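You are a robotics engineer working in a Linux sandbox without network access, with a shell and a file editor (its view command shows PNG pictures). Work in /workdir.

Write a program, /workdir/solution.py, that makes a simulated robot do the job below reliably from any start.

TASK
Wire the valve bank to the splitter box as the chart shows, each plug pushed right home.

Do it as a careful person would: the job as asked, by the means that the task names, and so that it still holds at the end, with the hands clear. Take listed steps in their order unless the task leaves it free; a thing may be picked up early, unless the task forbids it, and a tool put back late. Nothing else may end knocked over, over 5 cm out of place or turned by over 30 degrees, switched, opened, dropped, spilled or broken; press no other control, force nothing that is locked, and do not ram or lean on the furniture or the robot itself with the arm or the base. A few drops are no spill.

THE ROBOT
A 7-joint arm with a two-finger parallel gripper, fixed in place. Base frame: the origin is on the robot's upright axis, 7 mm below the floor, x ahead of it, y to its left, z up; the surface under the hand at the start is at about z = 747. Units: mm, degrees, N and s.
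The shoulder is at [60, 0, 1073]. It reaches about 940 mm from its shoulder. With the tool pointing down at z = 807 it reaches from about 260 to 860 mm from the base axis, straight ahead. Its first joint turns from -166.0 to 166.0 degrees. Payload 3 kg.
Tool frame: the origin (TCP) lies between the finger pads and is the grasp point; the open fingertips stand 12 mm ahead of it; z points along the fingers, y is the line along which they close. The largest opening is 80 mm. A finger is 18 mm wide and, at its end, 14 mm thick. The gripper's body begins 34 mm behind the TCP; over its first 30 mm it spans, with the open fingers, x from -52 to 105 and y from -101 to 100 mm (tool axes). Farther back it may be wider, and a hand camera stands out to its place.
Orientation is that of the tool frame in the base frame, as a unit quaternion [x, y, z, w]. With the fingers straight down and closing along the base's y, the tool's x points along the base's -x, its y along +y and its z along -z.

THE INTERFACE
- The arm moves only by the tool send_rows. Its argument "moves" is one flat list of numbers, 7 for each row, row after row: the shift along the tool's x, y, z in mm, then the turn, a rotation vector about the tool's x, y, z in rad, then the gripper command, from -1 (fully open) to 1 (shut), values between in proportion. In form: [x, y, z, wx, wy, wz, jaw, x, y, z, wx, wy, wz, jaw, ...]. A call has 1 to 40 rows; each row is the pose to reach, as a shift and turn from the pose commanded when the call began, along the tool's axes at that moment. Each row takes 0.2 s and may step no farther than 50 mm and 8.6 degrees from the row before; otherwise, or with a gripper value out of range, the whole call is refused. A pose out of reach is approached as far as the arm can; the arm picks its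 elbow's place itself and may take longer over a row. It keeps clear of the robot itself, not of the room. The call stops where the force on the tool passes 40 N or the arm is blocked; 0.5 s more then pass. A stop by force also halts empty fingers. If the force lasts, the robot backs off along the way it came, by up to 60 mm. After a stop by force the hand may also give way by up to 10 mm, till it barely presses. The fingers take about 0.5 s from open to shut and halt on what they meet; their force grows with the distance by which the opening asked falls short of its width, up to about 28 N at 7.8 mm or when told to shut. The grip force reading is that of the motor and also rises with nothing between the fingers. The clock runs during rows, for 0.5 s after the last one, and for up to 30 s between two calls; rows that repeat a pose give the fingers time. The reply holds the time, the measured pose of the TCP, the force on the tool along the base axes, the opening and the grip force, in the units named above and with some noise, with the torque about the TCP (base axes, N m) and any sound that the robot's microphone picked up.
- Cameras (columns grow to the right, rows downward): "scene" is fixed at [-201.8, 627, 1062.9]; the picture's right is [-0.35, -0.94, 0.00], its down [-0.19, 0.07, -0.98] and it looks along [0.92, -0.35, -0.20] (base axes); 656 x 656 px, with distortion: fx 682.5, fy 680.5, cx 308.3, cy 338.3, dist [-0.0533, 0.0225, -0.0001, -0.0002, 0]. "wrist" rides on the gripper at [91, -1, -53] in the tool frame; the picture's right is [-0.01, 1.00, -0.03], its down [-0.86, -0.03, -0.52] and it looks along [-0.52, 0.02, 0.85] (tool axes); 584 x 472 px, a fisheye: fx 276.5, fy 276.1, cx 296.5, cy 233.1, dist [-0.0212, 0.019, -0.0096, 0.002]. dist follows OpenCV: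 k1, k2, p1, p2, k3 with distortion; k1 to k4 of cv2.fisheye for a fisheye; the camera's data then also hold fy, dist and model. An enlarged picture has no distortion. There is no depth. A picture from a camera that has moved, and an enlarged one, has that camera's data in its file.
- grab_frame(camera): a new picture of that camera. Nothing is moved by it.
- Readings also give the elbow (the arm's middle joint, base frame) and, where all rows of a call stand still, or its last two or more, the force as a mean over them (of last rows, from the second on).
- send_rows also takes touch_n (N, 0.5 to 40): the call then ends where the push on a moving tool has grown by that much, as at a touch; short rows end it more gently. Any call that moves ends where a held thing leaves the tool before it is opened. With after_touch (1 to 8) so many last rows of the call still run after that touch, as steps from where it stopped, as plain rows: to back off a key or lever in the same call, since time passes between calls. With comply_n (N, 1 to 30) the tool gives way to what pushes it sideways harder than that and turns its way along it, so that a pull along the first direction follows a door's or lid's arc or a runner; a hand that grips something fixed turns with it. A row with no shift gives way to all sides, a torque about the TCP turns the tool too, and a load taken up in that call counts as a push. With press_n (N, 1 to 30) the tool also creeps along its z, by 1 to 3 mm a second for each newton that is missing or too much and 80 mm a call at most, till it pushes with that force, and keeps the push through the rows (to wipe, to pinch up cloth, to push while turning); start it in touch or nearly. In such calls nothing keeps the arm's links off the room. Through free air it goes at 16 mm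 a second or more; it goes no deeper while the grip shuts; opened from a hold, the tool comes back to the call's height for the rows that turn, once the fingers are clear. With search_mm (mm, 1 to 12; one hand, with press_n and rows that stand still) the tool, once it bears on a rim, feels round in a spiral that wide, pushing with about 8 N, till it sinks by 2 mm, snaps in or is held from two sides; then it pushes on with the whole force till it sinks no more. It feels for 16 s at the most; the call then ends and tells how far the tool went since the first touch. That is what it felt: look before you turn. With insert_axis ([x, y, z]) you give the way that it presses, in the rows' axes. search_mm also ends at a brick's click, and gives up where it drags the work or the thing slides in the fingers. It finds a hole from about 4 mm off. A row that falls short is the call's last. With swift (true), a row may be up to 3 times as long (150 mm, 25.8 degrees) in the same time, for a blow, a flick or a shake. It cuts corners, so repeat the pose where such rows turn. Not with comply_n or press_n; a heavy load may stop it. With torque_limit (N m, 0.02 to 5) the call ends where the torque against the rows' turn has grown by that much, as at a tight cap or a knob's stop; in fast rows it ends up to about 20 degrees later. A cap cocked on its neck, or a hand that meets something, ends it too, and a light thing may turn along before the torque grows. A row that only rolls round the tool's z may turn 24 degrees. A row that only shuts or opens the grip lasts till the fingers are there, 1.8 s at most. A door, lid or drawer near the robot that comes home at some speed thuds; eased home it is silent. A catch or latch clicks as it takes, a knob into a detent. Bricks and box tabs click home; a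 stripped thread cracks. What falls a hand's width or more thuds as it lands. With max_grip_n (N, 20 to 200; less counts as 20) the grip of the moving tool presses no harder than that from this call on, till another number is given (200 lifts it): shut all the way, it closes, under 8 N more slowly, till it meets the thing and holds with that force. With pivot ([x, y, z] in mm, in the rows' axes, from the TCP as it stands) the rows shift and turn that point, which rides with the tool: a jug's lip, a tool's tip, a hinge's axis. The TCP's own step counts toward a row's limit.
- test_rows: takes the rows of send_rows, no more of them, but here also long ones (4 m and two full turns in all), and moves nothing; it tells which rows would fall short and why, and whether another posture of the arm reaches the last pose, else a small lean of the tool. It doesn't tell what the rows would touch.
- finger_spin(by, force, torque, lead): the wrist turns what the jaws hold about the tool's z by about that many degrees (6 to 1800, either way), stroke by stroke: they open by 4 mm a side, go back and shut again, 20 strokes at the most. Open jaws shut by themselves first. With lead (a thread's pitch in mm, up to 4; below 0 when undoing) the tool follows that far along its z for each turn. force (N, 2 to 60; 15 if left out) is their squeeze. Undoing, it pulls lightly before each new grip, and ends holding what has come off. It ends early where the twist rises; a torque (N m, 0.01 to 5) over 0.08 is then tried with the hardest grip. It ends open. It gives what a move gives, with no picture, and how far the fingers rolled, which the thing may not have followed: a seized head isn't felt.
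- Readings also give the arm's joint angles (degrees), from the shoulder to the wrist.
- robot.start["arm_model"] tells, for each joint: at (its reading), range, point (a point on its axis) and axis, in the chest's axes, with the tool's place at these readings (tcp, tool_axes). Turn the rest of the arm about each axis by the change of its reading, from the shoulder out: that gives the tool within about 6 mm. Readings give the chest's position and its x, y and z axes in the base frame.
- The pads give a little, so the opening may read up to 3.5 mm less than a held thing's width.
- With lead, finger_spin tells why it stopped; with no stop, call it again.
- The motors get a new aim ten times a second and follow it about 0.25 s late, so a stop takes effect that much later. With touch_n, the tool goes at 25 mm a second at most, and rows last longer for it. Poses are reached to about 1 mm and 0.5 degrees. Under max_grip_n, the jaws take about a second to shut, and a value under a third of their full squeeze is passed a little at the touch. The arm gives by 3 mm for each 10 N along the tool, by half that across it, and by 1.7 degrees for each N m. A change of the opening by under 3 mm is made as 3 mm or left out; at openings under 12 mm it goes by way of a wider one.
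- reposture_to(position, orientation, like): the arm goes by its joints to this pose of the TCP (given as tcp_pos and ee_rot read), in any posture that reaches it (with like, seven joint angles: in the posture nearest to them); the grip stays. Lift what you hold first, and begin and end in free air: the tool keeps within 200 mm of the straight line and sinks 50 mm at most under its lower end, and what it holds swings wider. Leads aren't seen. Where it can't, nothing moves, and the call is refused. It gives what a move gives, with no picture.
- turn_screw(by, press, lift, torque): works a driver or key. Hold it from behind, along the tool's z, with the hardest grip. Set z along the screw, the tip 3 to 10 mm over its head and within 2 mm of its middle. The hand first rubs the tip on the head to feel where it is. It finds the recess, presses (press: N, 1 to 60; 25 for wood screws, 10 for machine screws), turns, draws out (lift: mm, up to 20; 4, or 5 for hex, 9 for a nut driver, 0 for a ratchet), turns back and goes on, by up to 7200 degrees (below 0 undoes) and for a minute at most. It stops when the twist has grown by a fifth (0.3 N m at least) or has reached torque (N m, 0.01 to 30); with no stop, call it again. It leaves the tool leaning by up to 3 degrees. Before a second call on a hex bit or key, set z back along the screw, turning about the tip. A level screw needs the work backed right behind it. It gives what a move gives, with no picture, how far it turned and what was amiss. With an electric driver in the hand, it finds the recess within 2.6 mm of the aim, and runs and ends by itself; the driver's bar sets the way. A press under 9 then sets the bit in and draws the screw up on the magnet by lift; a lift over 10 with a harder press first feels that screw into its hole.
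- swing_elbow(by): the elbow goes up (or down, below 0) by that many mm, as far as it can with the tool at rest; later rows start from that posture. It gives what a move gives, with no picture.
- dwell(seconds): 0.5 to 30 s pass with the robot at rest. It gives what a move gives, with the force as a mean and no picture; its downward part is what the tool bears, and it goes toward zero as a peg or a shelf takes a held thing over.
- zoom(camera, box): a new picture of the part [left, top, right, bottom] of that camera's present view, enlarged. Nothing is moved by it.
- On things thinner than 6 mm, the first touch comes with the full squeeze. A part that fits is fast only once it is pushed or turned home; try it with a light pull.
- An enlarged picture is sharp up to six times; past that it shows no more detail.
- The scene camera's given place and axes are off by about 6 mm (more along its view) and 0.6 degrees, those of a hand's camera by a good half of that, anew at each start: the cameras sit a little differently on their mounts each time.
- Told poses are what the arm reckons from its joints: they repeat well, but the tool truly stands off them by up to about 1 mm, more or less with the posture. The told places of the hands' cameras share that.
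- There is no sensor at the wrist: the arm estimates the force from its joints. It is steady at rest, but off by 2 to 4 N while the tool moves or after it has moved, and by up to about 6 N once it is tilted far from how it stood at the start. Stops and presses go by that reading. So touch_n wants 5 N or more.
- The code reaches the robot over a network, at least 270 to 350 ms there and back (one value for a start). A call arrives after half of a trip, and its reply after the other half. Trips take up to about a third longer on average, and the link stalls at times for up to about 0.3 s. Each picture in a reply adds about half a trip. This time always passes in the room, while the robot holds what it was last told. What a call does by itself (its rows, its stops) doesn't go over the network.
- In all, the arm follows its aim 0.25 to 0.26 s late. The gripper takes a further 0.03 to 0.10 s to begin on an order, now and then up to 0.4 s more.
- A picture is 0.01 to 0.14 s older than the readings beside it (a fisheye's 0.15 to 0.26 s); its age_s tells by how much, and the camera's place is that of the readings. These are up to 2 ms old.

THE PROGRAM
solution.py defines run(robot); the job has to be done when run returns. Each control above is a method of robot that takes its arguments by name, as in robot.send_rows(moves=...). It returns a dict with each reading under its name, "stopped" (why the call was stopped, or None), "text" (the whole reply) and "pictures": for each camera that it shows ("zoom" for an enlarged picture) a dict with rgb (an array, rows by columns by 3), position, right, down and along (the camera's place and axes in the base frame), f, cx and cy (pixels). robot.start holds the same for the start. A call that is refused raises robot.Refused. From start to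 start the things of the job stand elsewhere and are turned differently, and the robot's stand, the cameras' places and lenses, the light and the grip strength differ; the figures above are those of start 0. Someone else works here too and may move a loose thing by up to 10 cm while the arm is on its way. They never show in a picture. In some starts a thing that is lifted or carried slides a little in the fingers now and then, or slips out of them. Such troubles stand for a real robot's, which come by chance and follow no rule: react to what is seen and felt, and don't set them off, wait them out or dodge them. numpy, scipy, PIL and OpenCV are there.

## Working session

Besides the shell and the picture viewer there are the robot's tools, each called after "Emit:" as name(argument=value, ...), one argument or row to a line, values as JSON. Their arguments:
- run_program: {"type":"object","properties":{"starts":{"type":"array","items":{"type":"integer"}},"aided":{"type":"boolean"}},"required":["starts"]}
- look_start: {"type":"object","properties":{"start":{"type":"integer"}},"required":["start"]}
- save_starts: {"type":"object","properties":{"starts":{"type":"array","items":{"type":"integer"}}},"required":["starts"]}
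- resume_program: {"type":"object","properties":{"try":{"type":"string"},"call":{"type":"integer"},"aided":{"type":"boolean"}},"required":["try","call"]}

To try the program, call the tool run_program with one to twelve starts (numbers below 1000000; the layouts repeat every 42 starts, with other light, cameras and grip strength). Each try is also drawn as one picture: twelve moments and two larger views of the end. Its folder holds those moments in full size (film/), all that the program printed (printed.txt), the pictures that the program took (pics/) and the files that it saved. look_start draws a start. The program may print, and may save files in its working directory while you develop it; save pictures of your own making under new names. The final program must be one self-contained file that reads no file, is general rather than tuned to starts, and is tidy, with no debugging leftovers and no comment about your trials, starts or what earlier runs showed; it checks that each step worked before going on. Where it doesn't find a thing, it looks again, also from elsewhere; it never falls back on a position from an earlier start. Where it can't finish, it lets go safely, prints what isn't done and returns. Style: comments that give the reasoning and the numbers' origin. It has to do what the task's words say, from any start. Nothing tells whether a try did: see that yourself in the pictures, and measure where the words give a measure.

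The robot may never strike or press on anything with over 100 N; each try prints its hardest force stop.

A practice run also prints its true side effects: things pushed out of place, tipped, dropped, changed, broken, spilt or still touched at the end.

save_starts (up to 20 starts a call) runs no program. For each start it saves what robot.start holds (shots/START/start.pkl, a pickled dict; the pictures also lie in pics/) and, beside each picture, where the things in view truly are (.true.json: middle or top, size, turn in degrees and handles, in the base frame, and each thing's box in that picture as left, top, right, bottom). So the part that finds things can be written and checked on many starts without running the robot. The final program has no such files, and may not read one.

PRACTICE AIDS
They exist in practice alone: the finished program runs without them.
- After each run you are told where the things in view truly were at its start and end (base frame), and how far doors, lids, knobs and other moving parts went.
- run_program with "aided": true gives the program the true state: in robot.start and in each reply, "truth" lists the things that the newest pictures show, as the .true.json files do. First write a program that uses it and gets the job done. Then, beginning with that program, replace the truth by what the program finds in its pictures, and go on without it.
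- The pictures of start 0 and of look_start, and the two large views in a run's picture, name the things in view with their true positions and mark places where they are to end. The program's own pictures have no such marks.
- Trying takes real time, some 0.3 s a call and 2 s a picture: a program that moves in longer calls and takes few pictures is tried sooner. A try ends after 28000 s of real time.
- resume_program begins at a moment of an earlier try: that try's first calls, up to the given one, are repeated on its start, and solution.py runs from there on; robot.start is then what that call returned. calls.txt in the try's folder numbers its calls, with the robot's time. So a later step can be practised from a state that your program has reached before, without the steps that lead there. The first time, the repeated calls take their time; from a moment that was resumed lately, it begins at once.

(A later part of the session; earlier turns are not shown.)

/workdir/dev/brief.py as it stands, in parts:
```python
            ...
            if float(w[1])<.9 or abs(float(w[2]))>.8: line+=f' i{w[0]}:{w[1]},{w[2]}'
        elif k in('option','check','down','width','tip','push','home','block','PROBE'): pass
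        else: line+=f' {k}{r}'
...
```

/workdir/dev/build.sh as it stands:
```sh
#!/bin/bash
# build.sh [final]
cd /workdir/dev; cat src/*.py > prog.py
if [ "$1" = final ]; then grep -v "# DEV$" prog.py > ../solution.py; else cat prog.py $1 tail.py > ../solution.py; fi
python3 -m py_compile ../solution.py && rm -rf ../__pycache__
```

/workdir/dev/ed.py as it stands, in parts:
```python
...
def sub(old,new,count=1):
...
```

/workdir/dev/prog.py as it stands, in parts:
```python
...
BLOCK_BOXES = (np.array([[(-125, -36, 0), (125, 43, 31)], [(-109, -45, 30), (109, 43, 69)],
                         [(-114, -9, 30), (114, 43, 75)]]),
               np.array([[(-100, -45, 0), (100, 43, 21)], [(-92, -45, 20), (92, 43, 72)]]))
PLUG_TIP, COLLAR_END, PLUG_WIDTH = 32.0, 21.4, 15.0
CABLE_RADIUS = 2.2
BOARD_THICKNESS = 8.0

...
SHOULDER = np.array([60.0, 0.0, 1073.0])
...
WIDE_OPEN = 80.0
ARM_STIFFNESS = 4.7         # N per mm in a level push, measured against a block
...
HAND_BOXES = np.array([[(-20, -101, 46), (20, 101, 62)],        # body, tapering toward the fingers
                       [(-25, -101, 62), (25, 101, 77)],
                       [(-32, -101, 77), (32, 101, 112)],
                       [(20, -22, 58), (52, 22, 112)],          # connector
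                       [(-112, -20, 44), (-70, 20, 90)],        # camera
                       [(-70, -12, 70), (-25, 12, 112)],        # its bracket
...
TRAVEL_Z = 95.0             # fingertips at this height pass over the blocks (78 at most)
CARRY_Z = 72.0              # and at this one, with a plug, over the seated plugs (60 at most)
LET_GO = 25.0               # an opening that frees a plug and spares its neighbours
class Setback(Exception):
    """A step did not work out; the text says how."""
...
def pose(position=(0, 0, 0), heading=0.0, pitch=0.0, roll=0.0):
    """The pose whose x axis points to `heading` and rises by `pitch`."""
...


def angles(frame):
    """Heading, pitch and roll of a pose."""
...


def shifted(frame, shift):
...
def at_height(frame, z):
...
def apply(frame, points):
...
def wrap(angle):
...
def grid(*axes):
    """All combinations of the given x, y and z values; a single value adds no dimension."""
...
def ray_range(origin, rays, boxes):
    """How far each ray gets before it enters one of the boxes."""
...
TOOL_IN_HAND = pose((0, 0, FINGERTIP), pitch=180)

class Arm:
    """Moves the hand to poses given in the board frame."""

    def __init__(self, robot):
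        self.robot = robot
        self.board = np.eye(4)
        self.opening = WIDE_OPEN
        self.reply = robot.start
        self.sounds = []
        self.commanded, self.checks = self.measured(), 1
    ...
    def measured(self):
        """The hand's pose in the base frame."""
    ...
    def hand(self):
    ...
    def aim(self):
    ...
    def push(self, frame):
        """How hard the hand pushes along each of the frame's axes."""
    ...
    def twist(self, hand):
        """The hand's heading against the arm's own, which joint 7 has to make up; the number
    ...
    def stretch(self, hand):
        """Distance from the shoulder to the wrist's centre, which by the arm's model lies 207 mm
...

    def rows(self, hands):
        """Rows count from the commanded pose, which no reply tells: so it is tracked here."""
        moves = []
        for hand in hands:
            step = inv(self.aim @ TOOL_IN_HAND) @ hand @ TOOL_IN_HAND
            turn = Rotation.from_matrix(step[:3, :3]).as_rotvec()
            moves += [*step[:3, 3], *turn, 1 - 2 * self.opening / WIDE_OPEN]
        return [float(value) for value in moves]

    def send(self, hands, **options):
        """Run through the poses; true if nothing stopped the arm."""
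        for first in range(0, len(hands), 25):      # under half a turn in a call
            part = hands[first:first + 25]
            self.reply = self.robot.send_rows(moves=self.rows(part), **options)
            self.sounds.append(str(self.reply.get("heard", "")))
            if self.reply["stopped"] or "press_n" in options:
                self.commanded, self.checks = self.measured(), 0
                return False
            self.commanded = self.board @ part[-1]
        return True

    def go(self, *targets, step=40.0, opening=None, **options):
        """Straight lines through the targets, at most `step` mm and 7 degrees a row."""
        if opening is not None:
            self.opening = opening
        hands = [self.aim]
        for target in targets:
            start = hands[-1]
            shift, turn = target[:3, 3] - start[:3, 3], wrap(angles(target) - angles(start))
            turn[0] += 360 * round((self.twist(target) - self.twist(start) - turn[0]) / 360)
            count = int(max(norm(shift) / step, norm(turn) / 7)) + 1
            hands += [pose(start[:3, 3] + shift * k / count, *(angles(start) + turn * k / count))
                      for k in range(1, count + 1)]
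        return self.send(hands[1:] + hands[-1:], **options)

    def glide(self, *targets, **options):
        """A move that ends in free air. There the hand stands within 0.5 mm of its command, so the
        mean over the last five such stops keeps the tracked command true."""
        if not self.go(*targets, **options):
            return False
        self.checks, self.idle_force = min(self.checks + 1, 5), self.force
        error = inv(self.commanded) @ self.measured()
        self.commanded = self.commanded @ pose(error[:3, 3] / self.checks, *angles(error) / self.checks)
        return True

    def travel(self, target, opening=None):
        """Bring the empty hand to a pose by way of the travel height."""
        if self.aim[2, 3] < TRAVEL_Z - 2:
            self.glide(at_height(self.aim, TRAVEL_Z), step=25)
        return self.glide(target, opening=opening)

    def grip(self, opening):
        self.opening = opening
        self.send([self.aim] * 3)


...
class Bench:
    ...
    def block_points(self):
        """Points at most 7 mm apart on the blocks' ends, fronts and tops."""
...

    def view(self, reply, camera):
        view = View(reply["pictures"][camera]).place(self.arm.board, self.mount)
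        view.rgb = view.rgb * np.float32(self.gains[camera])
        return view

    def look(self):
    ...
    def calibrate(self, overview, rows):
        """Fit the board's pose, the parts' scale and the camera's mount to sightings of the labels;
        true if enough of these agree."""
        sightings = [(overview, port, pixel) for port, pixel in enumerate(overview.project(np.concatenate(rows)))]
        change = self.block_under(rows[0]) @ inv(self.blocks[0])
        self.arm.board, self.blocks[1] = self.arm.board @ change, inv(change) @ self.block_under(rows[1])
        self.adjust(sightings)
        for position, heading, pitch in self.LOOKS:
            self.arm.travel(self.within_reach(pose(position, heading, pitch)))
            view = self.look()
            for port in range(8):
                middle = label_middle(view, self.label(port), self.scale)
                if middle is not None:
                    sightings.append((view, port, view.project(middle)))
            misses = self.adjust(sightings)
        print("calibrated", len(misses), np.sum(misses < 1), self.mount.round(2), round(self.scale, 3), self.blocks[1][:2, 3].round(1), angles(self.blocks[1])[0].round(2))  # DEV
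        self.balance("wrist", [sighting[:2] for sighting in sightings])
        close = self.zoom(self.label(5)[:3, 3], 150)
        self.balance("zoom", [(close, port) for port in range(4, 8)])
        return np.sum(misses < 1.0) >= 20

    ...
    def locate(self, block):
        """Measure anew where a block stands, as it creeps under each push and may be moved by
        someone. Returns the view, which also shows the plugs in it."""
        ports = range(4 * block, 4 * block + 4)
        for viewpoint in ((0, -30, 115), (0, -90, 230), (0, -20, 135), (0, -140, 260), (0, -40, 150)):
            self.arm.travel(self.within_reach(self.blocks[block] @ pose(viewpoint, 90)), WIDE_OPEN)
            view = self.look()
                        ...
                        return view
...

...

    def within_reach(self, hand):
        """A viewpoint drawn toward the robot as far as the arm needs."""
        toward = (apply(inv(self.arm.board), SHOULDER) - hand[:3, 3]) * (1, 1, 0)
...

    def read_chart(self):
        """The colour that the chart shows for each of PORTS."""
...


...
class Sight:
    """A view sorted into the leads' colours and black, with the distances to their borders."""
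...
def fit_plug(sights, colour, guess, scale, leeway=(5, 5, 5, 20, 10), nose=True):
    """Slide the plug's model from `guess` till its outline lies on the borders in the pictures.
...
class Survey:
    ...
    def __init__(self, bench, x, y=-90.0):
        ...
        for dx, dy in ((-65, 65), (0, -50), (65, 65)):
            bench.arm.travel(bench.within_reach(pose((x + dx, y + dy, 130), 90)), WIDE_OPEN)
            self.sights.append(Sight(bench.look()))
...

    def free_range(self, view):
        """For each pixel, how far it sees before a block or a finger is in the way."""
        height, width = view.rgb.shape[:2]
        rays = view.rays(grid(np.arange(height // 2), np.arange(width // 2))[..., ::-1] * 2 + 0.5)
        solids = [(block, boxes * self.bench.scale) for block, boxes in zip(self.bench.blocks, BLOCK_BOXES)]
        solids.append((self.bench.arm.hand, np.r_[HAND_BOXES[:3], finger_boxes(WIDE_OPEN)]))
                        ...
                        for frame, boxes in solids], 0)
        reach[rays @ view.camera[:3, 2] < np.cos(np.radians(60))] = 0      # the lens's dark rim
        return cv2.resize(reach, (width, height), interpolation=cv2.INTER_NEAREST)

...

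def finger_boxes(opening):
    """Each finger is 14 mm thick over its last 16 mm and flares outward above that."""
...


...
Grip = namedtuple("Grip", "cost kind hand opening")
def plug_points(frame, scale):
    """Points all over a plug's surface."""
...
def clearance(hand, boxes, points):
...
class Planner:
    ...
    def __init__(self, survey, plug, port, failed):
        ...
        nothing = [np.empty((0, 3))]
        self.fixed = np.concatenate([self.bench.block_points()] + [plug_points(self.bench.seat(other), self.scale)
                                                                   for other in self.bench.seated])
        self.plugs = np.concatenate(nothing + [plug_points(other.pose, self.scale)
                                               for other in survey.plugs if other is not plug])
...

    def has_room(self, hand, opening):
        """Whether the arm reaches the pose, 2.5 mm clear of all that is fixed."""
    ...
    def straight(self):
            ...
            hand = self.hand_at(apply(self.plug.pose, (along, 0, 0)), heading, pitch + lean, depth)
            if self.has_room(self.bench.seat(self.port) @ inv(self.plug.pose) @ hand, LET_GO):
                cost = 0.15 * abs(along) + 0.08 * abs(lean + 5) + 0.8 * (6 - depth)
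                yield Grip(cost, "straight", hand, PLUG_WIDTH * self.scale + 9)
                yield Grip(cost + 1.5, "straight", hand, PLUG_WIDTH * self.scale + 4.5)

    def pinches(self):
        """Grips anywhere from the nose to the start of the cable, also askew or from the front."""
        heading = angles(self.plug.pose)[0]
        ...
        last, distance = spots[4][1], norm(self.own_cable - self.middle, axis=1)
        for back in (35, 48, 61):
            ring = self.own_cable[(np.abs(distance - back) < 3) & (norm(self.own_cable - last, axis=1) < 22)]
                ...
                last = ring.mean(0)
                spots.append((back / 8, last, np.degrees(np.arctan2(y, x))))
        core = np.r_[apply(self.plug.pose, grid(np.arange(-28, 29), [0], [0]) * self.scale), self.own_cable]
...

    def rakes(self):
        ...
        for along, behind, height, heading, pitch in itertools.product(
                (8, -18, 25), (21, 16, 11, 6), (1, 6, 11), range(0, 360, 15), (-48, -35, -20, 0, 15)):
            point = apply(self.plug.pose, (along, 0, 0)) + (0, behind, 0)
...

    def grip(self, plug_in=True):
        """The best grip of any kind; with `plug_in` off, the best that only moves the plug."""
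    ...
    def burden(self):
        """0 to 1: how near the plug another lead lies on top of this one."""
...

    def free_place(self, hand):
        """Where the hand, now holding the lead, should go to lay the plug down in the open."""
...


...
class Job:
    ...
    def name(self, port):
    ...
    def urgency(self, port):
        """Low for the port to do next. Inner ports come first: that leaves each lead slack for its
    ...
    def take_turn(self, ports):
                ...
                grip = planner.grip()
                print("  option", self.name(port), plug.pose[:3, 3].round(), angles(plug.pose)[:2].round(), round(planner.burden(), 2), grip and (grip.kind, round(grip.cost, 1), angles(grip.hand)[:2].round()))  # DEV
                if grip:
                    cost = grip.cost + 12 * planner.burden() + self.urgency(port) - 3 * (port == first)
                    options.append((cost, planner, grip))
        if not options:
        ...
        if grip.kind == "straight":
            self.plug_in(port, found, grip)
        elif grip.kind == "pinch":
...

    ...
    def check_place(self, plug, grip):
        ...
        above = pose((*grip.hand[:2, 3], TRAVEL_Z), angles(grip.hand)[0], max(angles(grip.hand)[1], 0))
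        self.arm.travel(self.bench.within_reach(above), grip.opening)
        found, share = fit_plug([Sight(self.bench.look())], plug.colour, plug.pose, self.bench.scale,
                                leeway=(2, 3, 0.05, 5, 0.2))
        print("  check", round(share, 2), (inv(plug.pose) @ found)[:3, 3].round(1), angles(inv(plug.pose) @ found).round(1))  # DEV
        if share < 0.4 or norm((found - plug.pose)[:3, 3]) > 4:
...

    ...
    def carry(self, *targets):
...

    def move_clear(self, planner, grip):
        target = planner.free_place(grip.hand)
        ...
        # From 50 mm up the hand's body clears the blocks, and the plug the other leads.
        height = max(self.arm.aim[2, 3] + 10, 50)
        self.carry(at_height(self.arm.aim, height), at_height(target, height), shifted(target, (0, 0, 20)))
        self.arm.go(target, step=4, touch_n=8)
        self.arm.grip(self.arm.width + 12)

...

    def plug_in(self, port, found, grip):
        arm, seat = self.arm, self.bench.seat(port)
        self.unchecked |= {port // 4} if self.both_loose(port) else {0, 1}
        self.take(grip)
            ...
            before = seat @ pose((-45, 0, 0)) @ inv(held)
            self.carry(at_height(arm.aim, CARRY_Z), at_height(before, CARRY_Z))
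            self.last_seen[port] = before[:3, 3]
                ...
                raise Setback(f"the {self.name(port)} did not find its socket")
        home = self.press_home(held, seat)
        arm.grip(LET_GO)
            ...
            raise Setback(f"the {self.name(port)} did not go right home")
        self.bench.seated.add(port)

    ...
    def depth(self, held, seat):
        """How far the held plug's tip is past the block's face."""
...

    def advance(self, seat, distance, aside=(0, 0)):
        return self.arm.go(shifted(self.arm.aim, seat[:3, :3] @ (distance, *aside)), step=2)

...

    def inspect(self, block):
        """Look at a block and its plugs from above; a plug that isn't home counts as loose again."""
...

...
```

View /tmp/m.png

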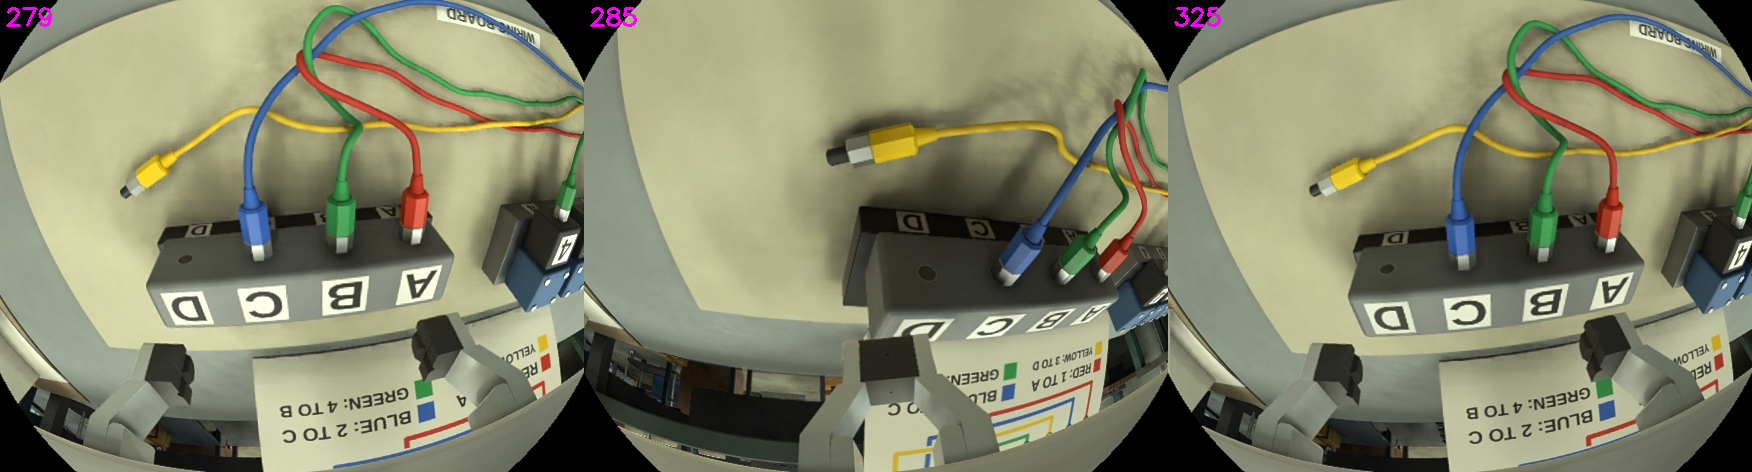

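```bash
cd /workdir/dev; cp -r src src_v2; cat > e.py <<'E'
from ed import *
# ---- arm
sub('''    def rows(self, hands):
''','''    def within_reach(self, hand, limit=695):
        """The pose, drawn toward the robot as far as the arm needs."""
        toward = (apply(inv(self.board), SHOULDER) - hand[:3, 3]) * (1, 1, 0)
        return shifted(hand, toward / norm(toward) * max(self.stretch(hand) - limit, 0))

    def rows(self, hands):
''')
between('''    def within_reach(self, hand):
        """A viewpoint''','''    def read_chart''','')
import glob
for p in glob.glob('src/*.py'):
    s=open(p).read()
    s=s.replace('self.arm.travel(self.within_reach(pose(position, heading, pitch)))','self.arm.travel(pose(position, heading, pitch))')
    s=s.replace('self.arm.travel(self.within_reach(self.blocks[block] @ pose(viewpoint, 90)), WIDE_OPEN)','self.arm.travel(self.blocks[block] @ pose(viewpoint, 90), WIDE_OPEN)')
    s=s.replace('bench.arm.travel(bench.within_reach(pose((x + dx, y + dy, 130), 90)), WIDE_OPEN)','bench.arm.travel(pose((x + dx, y + dy, 130), 90), WIDE_OPEN)')
    s=s.replace('self.arm.travel(self.bench.within_reach(above), grip.opening)','self.arm.travel(above, grip.opening)')
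    open(p,'w').write(s)
between('''    def send(self, hands, **options):''','''    def glide(''','''    def send(self, hands, **options):
        """Run through the poses; true if the arm neither was stopped nor fell short."""
        for first in range(0, len(hands), 25):      # under half a turn in a call
            part = hands[first:first + 25]
            self.reply = self.robot.send_rows(moves=self.rows(part), **options)
            self.sounds.append(str(self.reply.get("heard", "")))
            self.commanded = self.board @ part[-1]
            # A row that fell short shows only in a miss greater than the arm's give explains.
            miss = inv(self.commanded) @ self.measured()
            fell_short = norm(miss[:3, 3]) > 3 + 0.3 * norm(self.force) or norm(angles(miss)) > 3
            if fell_short and not self.reply["stopped"]: print("  SHORT", miss[:3, 3].round(1), angles(miss).round(1), self.force.round())  # DEV
            if self.reply["stopped"] or fell_short or "press_n" in options:
                self.commanded, self.checks = self.measured(), 0
                return False
        return True

    def go(self, *targets, step=40.0, opening=None, **options):
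        """Straight lines through the targets, at most `step` mm and 7 degrees a row."""
        if opening is not None:
            self.opening = opening
        hands = [self.aim]
        for target in targets:
            start = hands[-1]
            shift, turn = target[:3, 3] - start[:3, 3], wrap(angles(target) - angles(start))
            turn[0] += 360 * round((self.twist(target) - self.twist(start) - turn[0]) / 360)
            count = int(max(norm(shift) / step, norm(turn) / 7)) + 1
            between = [pose(start[:3, 3] + shift * k / count, *(angles(start) + turn * k / count))
                       for k in range(1, count)]
            # Turning a leaning hand swings the wrist out farther than at either end.
            limit = max(self.stretch(start), self.stretch(target), 710)
            hands += [self.within_reach(hand, limit) for hand in between] + [target]
        return self.send(hands[1:] + hands[-1:], **options)

''')
between('''    def travel(self, target''','''    def grip(self, opening)''','''    def travel(self, target, opening=None):
        """Bring the empty hand to a pose, or as near as it reaches, by way of the travel height."""
        if self.aim[2, 3] < TRAVEL_Z - 2:
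            self.glide(at_height(self.aim, TRAVEL_Z), step=25)
        return self.glide(self.within_reach(target), opening=opening)

''')
# ---- solids
sub('''    def view(self, reply, camera):
''','''    def free_range(self, eye, rays):
        """How far each ray gets before a block, a seated plug or the hand is in the way."""
        solids = [(block, boxes * self.scale) for block, boxes in zip(self.blocks, BLOCK_BOXES)]
        solids += [(self.seat(port), PLUG_BOXES * self.scale) for port in self.seated]
        solids.append((self.arm.hand, np.r_[HAND_BOXES[:3], finger_boxes(self.arm.opening)]))
        return np.min([ray_range(apply(inv(frame), eye), rays @ frame[:3, :3], boxes) for frame, boxes in solids], 0)

    def view(self, reply, camera):
''')
between('''        solids = [(block, boxes * self.bench.scale) for''','''        reach[rays @''','''        reach = self.bench.free_range(view.position, rays)
''')
sub('how far it sees before a block or a finger is in the way','how far it sees before something solid is in the way')
sub('''CABLE_RADIUS = 2.2
''','''PLUG_BOXES = np.array([[(-10.4, -7.5, -7.5), (COLLAR_END, 7.5, 7.5)], [(-21, -4, -4), (-10.4, 4, 4)]])
CABLE_RADIUS = 2.2
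''')
s=open('src/e_leads.py').read(); i=s.index('def finger_boxes'); fb=s[i:]; open('src/e_leads.py','w').write(s[:i])
sub('class Arm:\n', fb+'class Arm:\n')
# ---- planner
between('''        self.fixed = np.concatenate(''','''        self.plugs = np.conc''','''        solid = np.concatenate([self.bench.block_points()] + [plug_points(self.bench.seat(other), self.scale)
                                                              for other in self.bench.seated])
        # The hand comes straight down, so the space under whatever juts out is barred too.
        self.fixed = np.concatenate([solid[solid[:, 2] >= drop] - (0, 0, drop) for drop in (0, 15, 30, 45)])
''')
sub('''        for back in (35, 48, 61):''','''        for back in range(35, 150, 13):''')
sub('''spots.append((back / 8, last''','''spots.append((back / 6, last''')
sub('''from the nose to the start of the cable''','''from the nose to a hand's breadth down the cable''')
sub('''(21, 16, 11, 6), (1, 6, 11), range''','''(21, 16, 11, 6), (1, 5), range''')
between('''            if self.has_room(self.bench.seat(self.port)''','''                yield Grip(cost, "straight"''','''            seat, held = self.bench.seat(self.port), inv(hand) @ self.plug.pose
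            if self.has_room(seat @ inv(held), LET_GO):
                # The lead's drag may tip the plug up by some degrees in the fingers.
                spare_room = self.has_room(seat @ inv(held @ pose(pitch=6)), LET_GO)
                cost = 0.15 * abs(along) + 0.08 * abs(lean + 5) + 0.8 * (6 - depth) + 4 * (not spare_room)
''')
sub('''    def free_place(self, hand):''','''    def overhang(self):
        """How far the plug lies within the strip before the blocks that seated plugs jut out over."""
        front = min(self.bench.seat(port)[1, 3] for port in range(8)) - 25
        x, y, _ = plug_points(self.plug.pose, self.scale).T
        left, right = self.bench.seat(0)[0, 3] - 45, self.bench.seat(7)[0, 3] + 45
        return (y[(left < x) & (x < right)] - front).max(initial=0)

    def free_place(self, hand):''')
# ---- job
sub('''                    cost = grip.cost + 12 * planner.burden() + self.urgency(port) - 3 * (port == first)
''','''                    # A plug near a block goes first, as each one that is seated makes it harder to get.
                    cost = (grip.cost + 12 * planner.burden() - 1.2 * planner.overhang()
                            + self.urgency(port) - 3 * (port == first))
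''')
sub('''round(planner.burden(), 2), grip''','''round(planner.burden(), 2), round(planner.overhang()), grip''')
sub('''            self.plug_in(port, found, grip)''','''            self.plug_in(planner, found, grip)''')
between('''        found, share = fit_plug([Sight(self.bench.look())]''','''        print("  check"''','''        view = self.bench.look()
        # These rays are as long as the way to the plug.
        rays = apply(plug.pose, grid([-15, -5, 5], [0], [0])) - view.position
        if self.bench.free_range(view.position, rays).min() < 1:
            print("  HIDDEN")  # DEV
            return plug.pose
        found, share = fit_plug([Sight(view)], plug.colour, plug.pose, self.bench.scale, (2, 3, 0.05, 5, 0.2))
''')
sub('''    def move_clear(self, planner, grip):''','''    def lift(self, planner, height):
        """The way up for the hand that holds the plug: first out from under whatever juts out."""
        low = shifted(self.arm.aim, (0, 0, 18))
        out = shifted(low, (0, -planner.overhang(), 0))
        return low, out, at_height(out, max(height, out[2, 3]))

    def move_clear(self, planner, grip):''')
between('''        height = max(self.arm.aim[2, 3] + 10, 50)''','''        self.arm.go(target, step=4''','''        self.carry(*self.lift(planner, 50), at_height(target, 50), shifted(target, (0, 0, 20)))
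''')
sub('''    def plug_in(self, port, found, grip):
        arm, seat = self.arm, self.bench.seat(port)
''','''    def plug_in(self, planner, found, grip):
        arm, port, seat = self.arm, planner.port, self.bench.seat(planner.port)
''')
sub('''self.carry(at_height(arm.aim, CARRY_Z), at_height(before''','''self.carry(*self.lift(planner, CARRY_Z), at_height(before''')
between('''        home = self.press_home(held, seat)''','''        self.bench.seated.add(port)''','''        short = self.press_home(held, seat)
        arm.grip(LET_GO)
        # One that was found in its socket may have snapped in before.
        if not (self.snapped() and short < 2.5 or in_socket and short < 1):
            self.last_seen[port] = seat[:3, 3]
            raise Setback(f"the {self.name(port)} did not go right home")
''')
between('''    def advance(self, seat, distance''','''    def inspect(self, block)''','''    def snapped(self):
        return "snap" in " ".join(self.arm.sounds)

    def press(self, seat, force, most, give=0.0):
        """Go on toward the seat by `most` mm, or by less if that brings the push up to `force`.
        The arm bends aside as it pushes, which would wedge the nose: so it yields by up to `give`."""
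        ahead, *aside = self.arm.push(seat) / ARM_STIFFNESS
        step = np.r_[np.clip(force / ARM_STIFFNESS - ahead + 0.3, 0, most), np.clip(aside, -give, give) * -0.7]
        self.arm.go(shifted(self.arm.aim, seat[:3, :3] @ step), step=2)

    def wiggle(self, seat):
        """Twist the plug to and fro about its axis, as far as the hand has room. That halves the
        push that a tight one needs, and lets one that has caught on the rim slip in."""
        arm, points = self.arm, self.bench.block_points()
        for angle in (5, 3.5, 2):
            left, right = (seat @ pose(roll=turn) @ inv(seat) @ arm.aim for turn in (angle, -angle))
            if all(clearance(hand, HAND_BOXES, points) > 1 and arm.stretch(hand) < 717 for hand in (left, right)):
                arm.send([left, left, arm.aim, right, right, arm.aim, arm.aim])
                print("    wiggle", angle)  # DEV
                return

    def enter(self, held, seat, feel):
        """Put the nose into the socket, with `feel` searching round it; back off if that fails.

        Under 13 N even a tight plug sinks by 5 mm, while one on the rim stays put."""
        arm = self.arm
        far, near = (seat @ pose((-self.nose - gap, 0, 0)) @ inv(held) for gap in (8, 2))
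        arm.glide(far, step=4)
        arm.glide(near, step=3)
        self.note("tip", held, seat)  # DEV
        if feel:
            axis = (inv(TOOL_IN_HAND) @ held)[:3, 0]
            arm.send([arm.aim] * 10, press_n=10, search_mm=4, insert_axis=[float(value) for value in axis])
            print("    feel", arm.reply["stopped"])  # DEV
            self.note("push", held, seat)  # DEV
        for _ in range(5):
            if arm.push(seat)[0] > 10:
                self.wiggle(seat)
                self.note("push", held, seat)  # DEV
            self.press(seat, 12.5, 3)
            self.note("push", held, seat)  # DEV
            if self.depth(held, seat) > 3.5:
                return True
        print("  JAM")  # DEV
        arm.glide(far, step=4)
        return False

    def note(self, what, held, seat):  # DEV
        print("   ", what, apply(inv(seat) @ self.arm.hand @ held, (self.nose, 0, 0)).round(1), self.arm.push(seat).round(), self.arm.sounds[-1])  # DEV
  # DEV
    def press_home(self, held, seat):
        """Press till the plug snaps in, and then on to its stop some 1.5 mm farther. Returns how
        far short of its seat it seems to end.

        The blocks may slide from 16 N on, so the push rises only as far as it has to. Going on
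        2.5 mm past the seat would only mean that the block or the grip is sliding."""
        arm = self.arm
        for force in [14] * 6 + [17] * 3 + [21, 21, 25, 25, 29, 29]:
            if self.snapped() or self.depth(held, seat) > self.nose + 2.5:
                break
            self.press(seat, force, 1.8, give=0.8)
            self.note("home", held, seat)  # DEV
            if arm.push(seat)[0] > 11 and not self.snapped():
                self.wiggle(seat)
                self.note("home", held, seat)  # DEV
        enough = np.clip(arm.push(seat)[0] + 6, 15, 29)
        for _ in range(4):
            if arm.push(seat)[0] > enough - 1 or self.depth(held, seat) > self.nose + 2.5:
                break
            self.press(seat, enough, 1.8, give=0.8)
            self.note("home", held, seat)  # DEV
        short = self.nose - self.depth(held, seat)
        # Ease off without ever pulling.
        slack = min((arm.hand - arm.aim)[:3, 3] @ seat[:3, 0] + 1, 0)
        arm.go(shifted(arm.aim, seat[:3, 0] * slack), step=2)
        print("  HOME", self.snapped(), round(-short, 1), round(enough), "eased", round(arm.push(seat)[0]))  # DEV
        return short

''')
E
python3 e.py && sed -i "s/'block','PROBE')/'block','PROBE')/; s/        elif k in('option'/        elif k=='wiggle': line+=' w'+('' if r.strip()=='5' else r.strip())\n        elif k in('option'/" brief.py && ./build.sh && grep -n "within_reach" src/*.py; python3 -m pyflakes prog.py 2>/dev/null; cat t3.py; cat pushes.py
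```

```text
src/b_arm.py:68:    def within_reach(self, hand, limit=695):
src/b_arm.py:112:            hands += [self.within_reach(hand, limit) for hand in between] + [target]
src/b_arm.py:129:        return self.glide(self.within_reach(target), opening=opening)
from replay import *; import time
m=module(); ims=[]
for s in map(int,sys.argv[1:]):
    L=load(f'011_start{s}'); R=Fake(L); arm=m.Arm(R); b=m.Bench(R,arm); ch=b.read_chart()
    for x in (-255,255):
        S=m.Survey(b,x); G=[]; out=[]
        for p in S.plugs:
            port=ch.index(p.colour,4*(x>0)); t=time.time(); P=m.Planner(S,p,port,[]); g=P.grip()
            if g is None: out.append(f'{p.colour} NONE'); continue
            rel=np.linalg.inv(p.pose)@g.hand
            if g.kind!='straight':
                G.append(g); h=P.free_place(g.hand); G.append(g._replace(hand=h))
            out.append(f'{p.colour[0]} {g.kind} {g.cost:.1f} b{P.burden():.1f} x{rel[0,3]:.0f} {m.angles(rel)[:2].round()} {time.time()-t:.1f}s')
        print(s,' | '.join(out)); ims.append(plan(m,S,x,G))
mont(ims[:12],"/tmp/m.png",4,480)
import sys,glob,re
for d in sorted(glob.glob('/workdir/runs/'+sys.argv[1]+'*')):
    print('==',d.split('/')[-1]); line=''; name=''
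    for l in open(d+'/notes.txt'):
        m=re.match(r'\[(\d+)\]\s+(\S+)(.*)',l)
        if not m: continue
        n,k,r=m.groups(); w=[x.rstrip('.') for x in re.findall(r'-?\d[\d.]*',r)]
        if k=='DO': x=r.split(); name=x[0][0]+x[4]
        elif k=='tip': line=f'{n} {name} ({w[1]},{w[2]})'; steps=[]
        elif k in('push','home','feel'): steps.append((w,'snap' in r,k))
        elif k in('JAM','HOME'):
            P=[s for s in steps if s[2]!='home']; full=len(sys.argv)>2
            show=steps if full else [P[-1]]+[s for s in steps if s[1]]+([steps[-1]] if k=='HOME' else [])
            print(line,' '.join(f'{w[0]}({w[1]},{w[2]})F{w[3]},{w[4]},{w[5]}{"*" if s else ""}' for w,s,_ in show),k)
```

```bash
cd /workdir/dev; ls ../runs | grep 011 | tr '\n' ' '; time python3 t3.py 12 20 22 25 2>&1 | grep -v calibrated
```

```text
011_start12 011_start13 011_start17 011_start18 011_start24 011_start25 011_start4 011_start5   SHORT [-11.9  11.3  -0.8] [-3.  0.  0.] [-1. -2.  0.]
  SHORT [ -14.5 -130.5   -0.1] [-0.2 -0.2  0. ] [ 2. -1. -1.]
  SHORT [-20.5  -0.9  -0.1] [ 0.1  0.2 -0.1] [ 0.  1. -1.]
  SHORT [-14.6 130.6  -0. ] [ 0.1  0.1 -0.1] [1. 0. 0.]
12 r straight 0.0 b0.4 x-1 [-0. -5.] 0.8s | y pinch 16.7 b0.0 x-8 [-20.  15.] 2.4s | g straight 0.6 b0.6 x-5 [ 0. -5.] 0.9s | b straight 0.0 b0.0 x-1 [-0. -5.] 1.1s
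  SHORT [ -15.8 -130.9   -2.7] [ 0.1 -0.1  0.2] [ 0. -0. -1.]
  SHORT [-20.4   0.6  -0.5] [-0.3  0.1  0.1] [ 1.  2. -1.]
  SHORT [ -6.8 122.8  -0.8] [ 0.  -0.1  0. ] [ 1. -1.  0.]
12 r straight 0.4 b0.0 x-1 [  0. -10.] 0.7s | y pinch 19.1 b0.0 x20 [-20. -30.] 2.2s | g straight 0.0 b0.0 x-1 [ 0. -5.] 0.6s | b straight 0.0 b0.0 x-1 [ 0. -5.] 0.6s
Traceback (most recent call last):
  File "/workdir/dev/t3.py", line 4, in <module>
    L=load(f'011_start{s}'); R=Fake(L); arm=m.Arm(R); b=m.Bench(R,arm); ch=b.read_chart()
  File "/workdir/dev/replay.py", line 6, in load
    d=f'/workdir/runs/{run}'; L=pickle.load(open(d+'/log.pkl','rb'))
                                            ~~~~^^^^^^^^^^^^^^^^^^^
FileNotFoundError: [Errno 2] No such file or directory: '/workdir/runs/011_start20/log.pkl'
real	0m16.483s
user	0m16.265s
sys	0m0.395s
```

Emit:
run_program(
  starts=[12,20,22,25],
  aided=true,
)

```text
start 12: the program ran to its end; ended at 938 s after 449 calls; force stops 0; side effects: none; picture: runs/019_start12/film.png
truly, at the start (base frame, mm): yellow lead middle [609.0, -167.0, 757.0]; yellow plug middle [645.0, 70.0, 759.0], turned -66.0 degrees; yellow plug middle [666.0, -431.0, 758.0], turned 167.0 degrees; red lead middle [603.0, -169.0, 754.0]; red plug middle [586.0, 125.0, 758.0], turned 3.0 degrees; red plug middle [619.0, -462.0, 758.0], turned -177.0 degrees; green lead middle [572.0, -225.0, 754.0]; green plug middle [539.0, 38.0, 759.0], turned 5.0 degrees; green plug middle [588.0, -505.0, 758.0], turned 180.0 degrees; blue lead middle [534.0, -180.0, 754.0]; blue plug middle [541.0, 101.0, 758.0], turned -29.0 degrees; blue plug middle [551.0, -471.0, 758.0], turned -177.0 degrees; wiring board middle [679.0, -184.0, 747.0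], turned -87.0 degrees; valve bank middle [710.0, -32.0, 787.0], turned -87.0 degrees; splitter box middle [727.0, -342.0, 786.0], turned -87.0 degrees
truly, at the end (base frame, mm): yellow lead middle [546.0, -219.0, 764.0]; yellow plug middle [657.0, -64.0, 800.0], turned -87.0 degrees; yellow plug middle [677.0, -424.0, 759.0], turned -138.0 degrees; red lead middle [587.0, -159.0, 771.0]; red plug middle [651.0, 52.0, 800.0], turned 93.0 degrees; red plug middle [669.0, -279.0, 800.0], turned -84.0 degrees; green lead middle [591.0, -260.0, 777.0]; green plug middle [660.0, -123.0, 800.0], turned -87.0 degrees; green plug middle [672.0, -323.0, 800.0], turned -86.0 degrees; blue lead middle [543.0, -196.0, 767.0]; blue plug middle [654.0, -6.0, 800.0], turned -87.0 degrees; blue plug middle [675.0, -367.0, 800.0], turned -87.0 degrees; splitter box middle [731.0, -341.0, 786.0], turned -86.0 degrees; wiring board middle [681.0, -184.0, 747.0], turned -87.0 degrees; wiring chart middle [951.0, -169.0, 871.0], turned -87.0 degrees; valve bank middle [713.0, -32.0, 787.0], turned -87.0 degrees
[449] Not done: yellow plug for port D.

start 20: the program ran to its end; ended at 753 s after 409 calls; force stops 0; side effects: none; picture: runs/019_start20/film.png
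truly, at the start (base frame, mm): yellow lead middle [554.0, 334.0, 757.0]; yellow plug middle [401.0, 539.0, 759.0], turned 14.0 degrees; yellow plug middle [762.0, 170.0, 759.0], turned -158.0 degrees; red lead middle [550.0, 332.0, 756.0]; red plug middle [373.0, 506.0, 761.0], turned 9.0 degrees; red plug middle [755.0, 130.0, 759.0], turned -133.0 degrees; green lead middle [546.0, 294.0, 754.0]; green plug middle [334.0, 488.0, 759.0], turned 39.0 degrees; green plug middle [755.0, 99.0, 759.0], turned -124.0 degrees; blue lead middle [508.0, 291.0, 754.0]; blue plug middle [286.0, 486.0, 759.0], turned 47.0 degrees; blue plug middle [717.0, 82.0, 759.0], turned -134.0 degrees; wiring board middle [611.0, 379.0, 747.0], turned -43.0 degrees; valve bank middle [528.0, 510.0, 789.0], turned -43.0 degrees; splitter box middle [754.0, 298.0, 788.0], turned -43.0 degrees
truly, at the end (base frame, mm): yellow lead middle [539.0, 266.0, 770.0]; yellow plug middle [512.0, 448.0, 802.0], turned -44.0 degrees; yellow plug middle [767.0, 207.0, 802.0], turned -43.0 degrees; red lead middle [512.0, 341.0, 772.0]; red plug middle [422.0, 532.0, 802.0], turned -43.0 degrees; red plug middle [664.0, 303.0, 803.0], turned -41.0 degrees; green lead middle [564.0, 283.0, 772.0]; green plug middle [555.0, 405.0, 802.0], turned -46.0 degrees; green plug middle [698.0, 271.0, 803.0], turned -98.0 degrees; blue lead middle [524.0, 271.0, 766.0]; blue plug middle [467.0, 490.0, 802.0], turned -43.0 degrees; blue plug middle [732.0, 239.0, 802.0], turned -43.0 degrees; valve bank middle [531.0, 513.0, 789.0], turned -44.0 degrees; wiring board middle [613.0, 380.0, 747.0], turned -43.0 degrees; wiring chart middle [784.0, 604.0, 866.0], turned -43.0 degrees; splitter box middle [757.0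, 300.0, 788.0], turned -43.0 degrees
[409] All eight plugs are home.

start 22: the program ran to its end; ended at 645 s after 348 calls; force stops 0; side effects: none; picture: runs/019_start22/film.png
truly, at the start (base frame, mm): yellow lead middle [571.0, 362.0, 743.0]; yellow plug middle [427.0, 597.0, 746.0], turned 51.0 degrees; yellow plug middle [776.0, 192.0, 746.0], turned -119.0 degrees; red lead middle [548.0, 384.0, 741.0]; red plug middle [367.0, 602.0, 746.0], turned 61.0 degrees; red plug middle [738.0, 167.0, 746.0], turned -140.0 degrees; green lead middle [550.0, 351.0, 741.0]; green plug middle [356.0, 564.0, 746.0], turned 41.0 degrees; green plug middle [712.0, 124.0, 746.0], turned -167.0 degrees; blue lead middle [498.0, 344.0, 741.0]; blue plug middle [308.0, 569.0, 746.0], turned 40.0 degrees; blue plug middle [689.0, 119.0, 746.0], turned -140.0 degrees
truly, at the end (base frame, mm): yellow lead middle [573.0, 332.0, 758.0]; yellow plug middle [525.0, 504.0, 790.0], turned -50.0 degrees; yellow plug middle [753.0, 237.0, 790.0], turned -48.0 degrees; red lead middle [528.0, 391.0, 754.0]; red plug middle [446.0, 597.0, 789.0], turned -49.0 degrees; red plug middle [661.0, 343.0, 789.0], turned -48.0 degrees; green lead middle [560.0, 347.0, 759.0]; green plug middle [565.0, 457.0, 789.0], turned -50.0 degrees; green plug middle [692.0, 309.0, 790.0], turned -50.0 degrees; blue lead middle [507.0, 339.0, 753.0]; blue plug middle [486.0, 550.0, 789.0], turned -50.0 degrees; blue plug middle [722.0, 273.0, 789.0], turned -49.0 degrees; splitter box middle [753.0, 330.0, 775.0], turned -50.0 degrees; wiring board middle [619.0, 426.0, 734.0], turned -50.0 degrees; wiring chart middle [850.0, 586.0, 857.0], turned -51.0 degrees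; valve bank middle [552.0, 567.0, 776.0], turned -50.0 degrees
[348] All eight plugs are home.

start 25: the program ran to its end; ended at 816 s after 446 calls; force stops 0; side effects: none; picture: runs/019_start25/film.png
truly, at the start (base frame, mm): yellow lead middle [481.0, 310.0, 753.0]; yellow plug middle [352.0, 547.0, 757.0], turned 29.0 degrees; yellow plug middle [720.0, 190.0, 758.0], turned -94.0 degrees; red lead middle [488.0, 376.0, 752.0]; red plug middle [280.0, 583.0, 757.0], turned 45.0 degrees; red plug middle [696.0, 170.0, 757.0], turned -135.0 degrees; green lead middle [486.0, 335.0, 753.0]; green plug middle [272.0, 526.0, 757.0], turned 34.0 degrees; green plug middle [694.0, 136.0, 757.0], turned -130.0 degrees; blue lead middle [437.0, 337.0, 752.0]; blue plug middle [235.0, 531.0, 757.0], turned 43.0 degrees; blue plug middle [615.0, 143.0, 757.0], turned -162.0 degrees; valve bank middle [477.0, 549.0, 784.0], turned -45.0 degrees; wiring board middle [556.0, 416.0, 746.0], turned -45.0 degrees
truly, at the end (base frame, mm): yellow lead middle [490.0, 306.0, 764.0]; yellow plug middle [461.0, 494.0, 796.0], turned -44.0 degrees; yellow plug middle [706.0, 248.0, 797.0], turned -45.0 degrees; red lead middle [487.0, 368.0, 768.0]; red plug middle [381.0, 573.0, 796.0], turned -44.0 degrees; red plug middle [614.0, 339.0, 797.0], turned -44.0 degrees; green lead middle [498.0, 332.0, 768.0]; green plug middle [501.0, 455.0, 797.0], turned -47.0 degrees; green plug middle [644.0, 309.0, 797.0], turned -45.0 degrees; blue lead middle [464.0, 319.0, 764.0]; blue plug middle [422.0, 533.0, 796.0], turned -43.0 degrees; blue plug middle [675.0, 278.0, 796.0], turned -45.0 degrees; valve bank middle [481.0, 554.0, 784.0],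 turned -45.0 degrees; wiring board middle [558.0, 418.0, 746.0], turned -45.0 degrees; wiring chart middle [747.0, 609.0, 879.0], turned -45.0 degrees; splitter box middle [699.0, 333.0, 783.0], turned -45.0 degrees
[446] All eight plugs are home.
```

```bash
cd /workdir/dev; python3 brief.py 019 | cut -c1-330
```

```text
== 019_start12
 calibrated 38 38 [4. 0.13 -2.44 -0.08 0.06 -0.43] 0.972 [160.1 39.9] 0.02
28 y3 pinch
44 g4 strai h0.96(4.8,-2.1,2.9) h1.0(2.5,0.1,1.4) r0.46(0.,-0.4) w w w w HNOSNAP 3.4 F16 e-1 Setback: the green plug for port 4 did not go right home
85 rA strai h0.97(4.6,-1.6,0.7) h0.99(2.3,-0.2,1.9) r0.43(0.2,-0.3) w w w H 2.2 F16 e1
123 g4 strai w H 0.2 F15 e6
144 gB strai h0.99(2.7,-1.3,0.7) r0.7(-0.3,-0.1) w w H 0.7 F15 e-1
181 b2 strai h1.0(-0.1,-0.5,0.0) r0.83(0.1,-0.2) w w w w H 0.2 F16 e3
219 y3 strai h1.0(1.6,-1.7,-0.0) r0.8(0.,-0.4) w w w H -0.3 F20 e2
255 bC strai h0.99(1.5,-1.2,0.5) r0.71(0.3,0.2) w w H 1.0 F15 e2
291 yD pinch SHORT [0.7 1. 4.] [0.1 0.1 0.4] [0. -1. 0.] Setback: the fingers did not close on the plug alone SHORT [-0.1 -0.4 -3.7] [-0.3 -0.2 -0.4] [-0. 1. 0.]
310 r1 strai h1.0(-0.0,1.9,1.8) r0.67(0.1,-0.4) w w H -0.2 F15 e5
345 yD pinch HIDDEN SHORT [-1.5 1.8 6.5] [-0. -0.1 0.2] [1. -2. 7.] Setback: the fingers did not close on the plug alone SHORT [1.2 -1. -6.7] [-0.1 0.5 -0.1] [-1. 2. -1.]
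364 yD rake HIDDEN Setback: no way to take the yellow plug for port D Setback: no way to take the yellow plug for port D Setback: no way to take the yellow plug for port D Setback: no way to take the yellow plug for port D Setback: no way to take the yellow plug for port D i3:1.0,-0.9 Setback: no way to take the yellow plug for 
== 019_start20
 calibrated 38 34 [-2.7 1.57 4.32 0.01 0.17 0.14] 1.028 [160.2 40.] 0.05
28 y3 pinch
44 b2 strai h0.99(0.4,-0.8,-0.3) r0.92(-0.1,-0.3) H -1.4 F15 e3
74 g4 strai h1.0(1.4,-1.1,-0.6) r0.84(-0.1,-0.3) w w w w H -0.9 F16 e3 i4:1.0,-1.1
111 rA strai h1.0(0.3,-0.9,-1.1) r0.2(0.3,-0.3) H -1.3 F16 e4
142 gB pinch
158 y3 strai h1.0(0.3,0.6,1.4) r0.77(0.,-0.2) H -0.4 F18 e-1 i4:1.0,-1.2
191 bC strai h1.0(0.4,-0.7,-0.8) r0.75(0.1,-0.1) w H -0.7 F15 e4 i4:1.0,-1.1
227 gB strai h1.0(0.6,-1.0,-1.0) r0.75(0.2,-0.5) w w H -0.9 F15 e2 i4:1.0,-1.
263 yD pinch
279 r1 pinch
295 yD strai h1.0(1.7,-1.0,0.2) r0.82(0.5,-0.4) w w H 0.1 F18 e0 i4:1.0,-1.
333 r1 strai h1.0(1.0,0.0,0.3) r1.11(0.3,0.) w w w w H -1.4 F15 e0 i1:1.0,-1.8 The red plug for port 1 is not home. i4:1.0,-1.
371 r1 strai w w w w w w w w w w w HNOSNAP 2.8 F29 e2 i4:1.0,-0.9 All eight plugs are home.
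== 019_start22
 calibrated 38 38 [-0.35 3.46 -1.98 -0.11 -0.16 0.1] 1.022 [159.9 40.] 0.02
28 y3 pinch
44 g4 strai h1.0(0.9,-1.3,0.0) r0.81(0.1,-0.3) w H -0.6 F15 e1
77 gB strai Setback: the fingers met something on the way down
94 rA strai h0.91(1.7,-2.1,0.5) r0.34(0.2,-0.4) w w H -0.8 F16 e2
128 y3 strai h1.0(1.1,0.4,1.7) r0.69(0.5,-0.4) w w w w H -0.1 F15 e5
163 b2 strai h1.0(0.9,-1.3,-0.5) r0.76(0.5,-0.3) H -0.6 F17 e2
196 bC strai h0.94(1.5,-0.3,2.9) r0.81(0.4,-0.4) w w w H 0.5 F15 e3 iA:1.0,-1.
234 yD pinch
250 gB strai h1.0(1.8,-0.0,3.5) r0.94(0.3,-0.1) H -0.8 F15 e1 iA:1.0,-0.9
283 r1 strai h0.97(1.9,-1.2,1.4) r0.58(0.3,-0.4) w H -0.0 F15 e0 iA:1.0,-0.9
319 yD strai h1.0(2.5,-1.2,1.3) r0.73(0.2,-0.2) H 0.6 F15 e2 iA:1.0,-0.9 All eight plugs are home.
== 019_start25
 calibrated 39 39 [-2. -2.12 0.84 0.02 0.12 0.48] 0.941 [159.9 40.] 0.01
28 y3 pinch
44 y3 strai h1.0(1.9,-0.8,0.3) r0.76(0.6,0.) w w w w H -0.4 F15 e3 i3:1.0,-1.
80 b2 strai h1.0(0.8,-0.5,-0.6) r1.(0.3,0.) JAM h1.0(1.3,0.1,-0.4) r0.99(0.5,0.2) JAM h1.0(1.0,-0.2,-0.1) r1.01(0.2,0.3) feel stopped in row 10: it sank and bears again, or is held from two sides; the commanded pose is now the measured one w w w H -0.7 F16 e0 i3:1.0,-1.4
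134 g4 strai h1.0(3.0,-0.9,1.3) r0.77(0.5,0.1) H 0.5 F17 e6 i3:1.0,-1.5
166 bC strai h0.97(1.9,-0.7,0.4) r0.8(0.6,0.5) H 0.8 F15 e3 i3:1.0,-1.4
200 rA strai Setback: the fingers met something on the way down i3:1.0,-1.5
217 gB pinch Setback: the fingers met something on the way down i3:1.0,-1.4
234 gB pinch
250 gB strai h1.0(3.0,-0.5,1.7) r0.77(0.3,0.1) w H 1.0 F17 e3 i3:1.0,-1.5 The yellow plug for port 3 is not home.
285 rA strai h1.0(0.8,-0.4,-0.0) r1.14(0.5,0.2) w w H 0.1 F15 e3
318 y3 strai w w w w w w w w w w w w w HNOSNAP 1.9 F29 e1 SHORT [-0.5 0.6 -4.1] [-0. -0.7 -0.2] [1. -0. -0.] SHORT [0.2 -1. 3.7] [0. 0.9 0.3] [-0. 0. -1.]
363 yD pinch
379 r1 strai h1.0(1.5,-0.7,0.2) r0.74(0.3,0.) w w w w H -0.8 F15 e2 i1:1.0,-1.2
416 yD strai h0.98(2.8,-0.8,1.3) r0.81(0.5,0.1) w H 0.5 F15 e6 i1:1.0,-1.4 All eight plugs are home.
```

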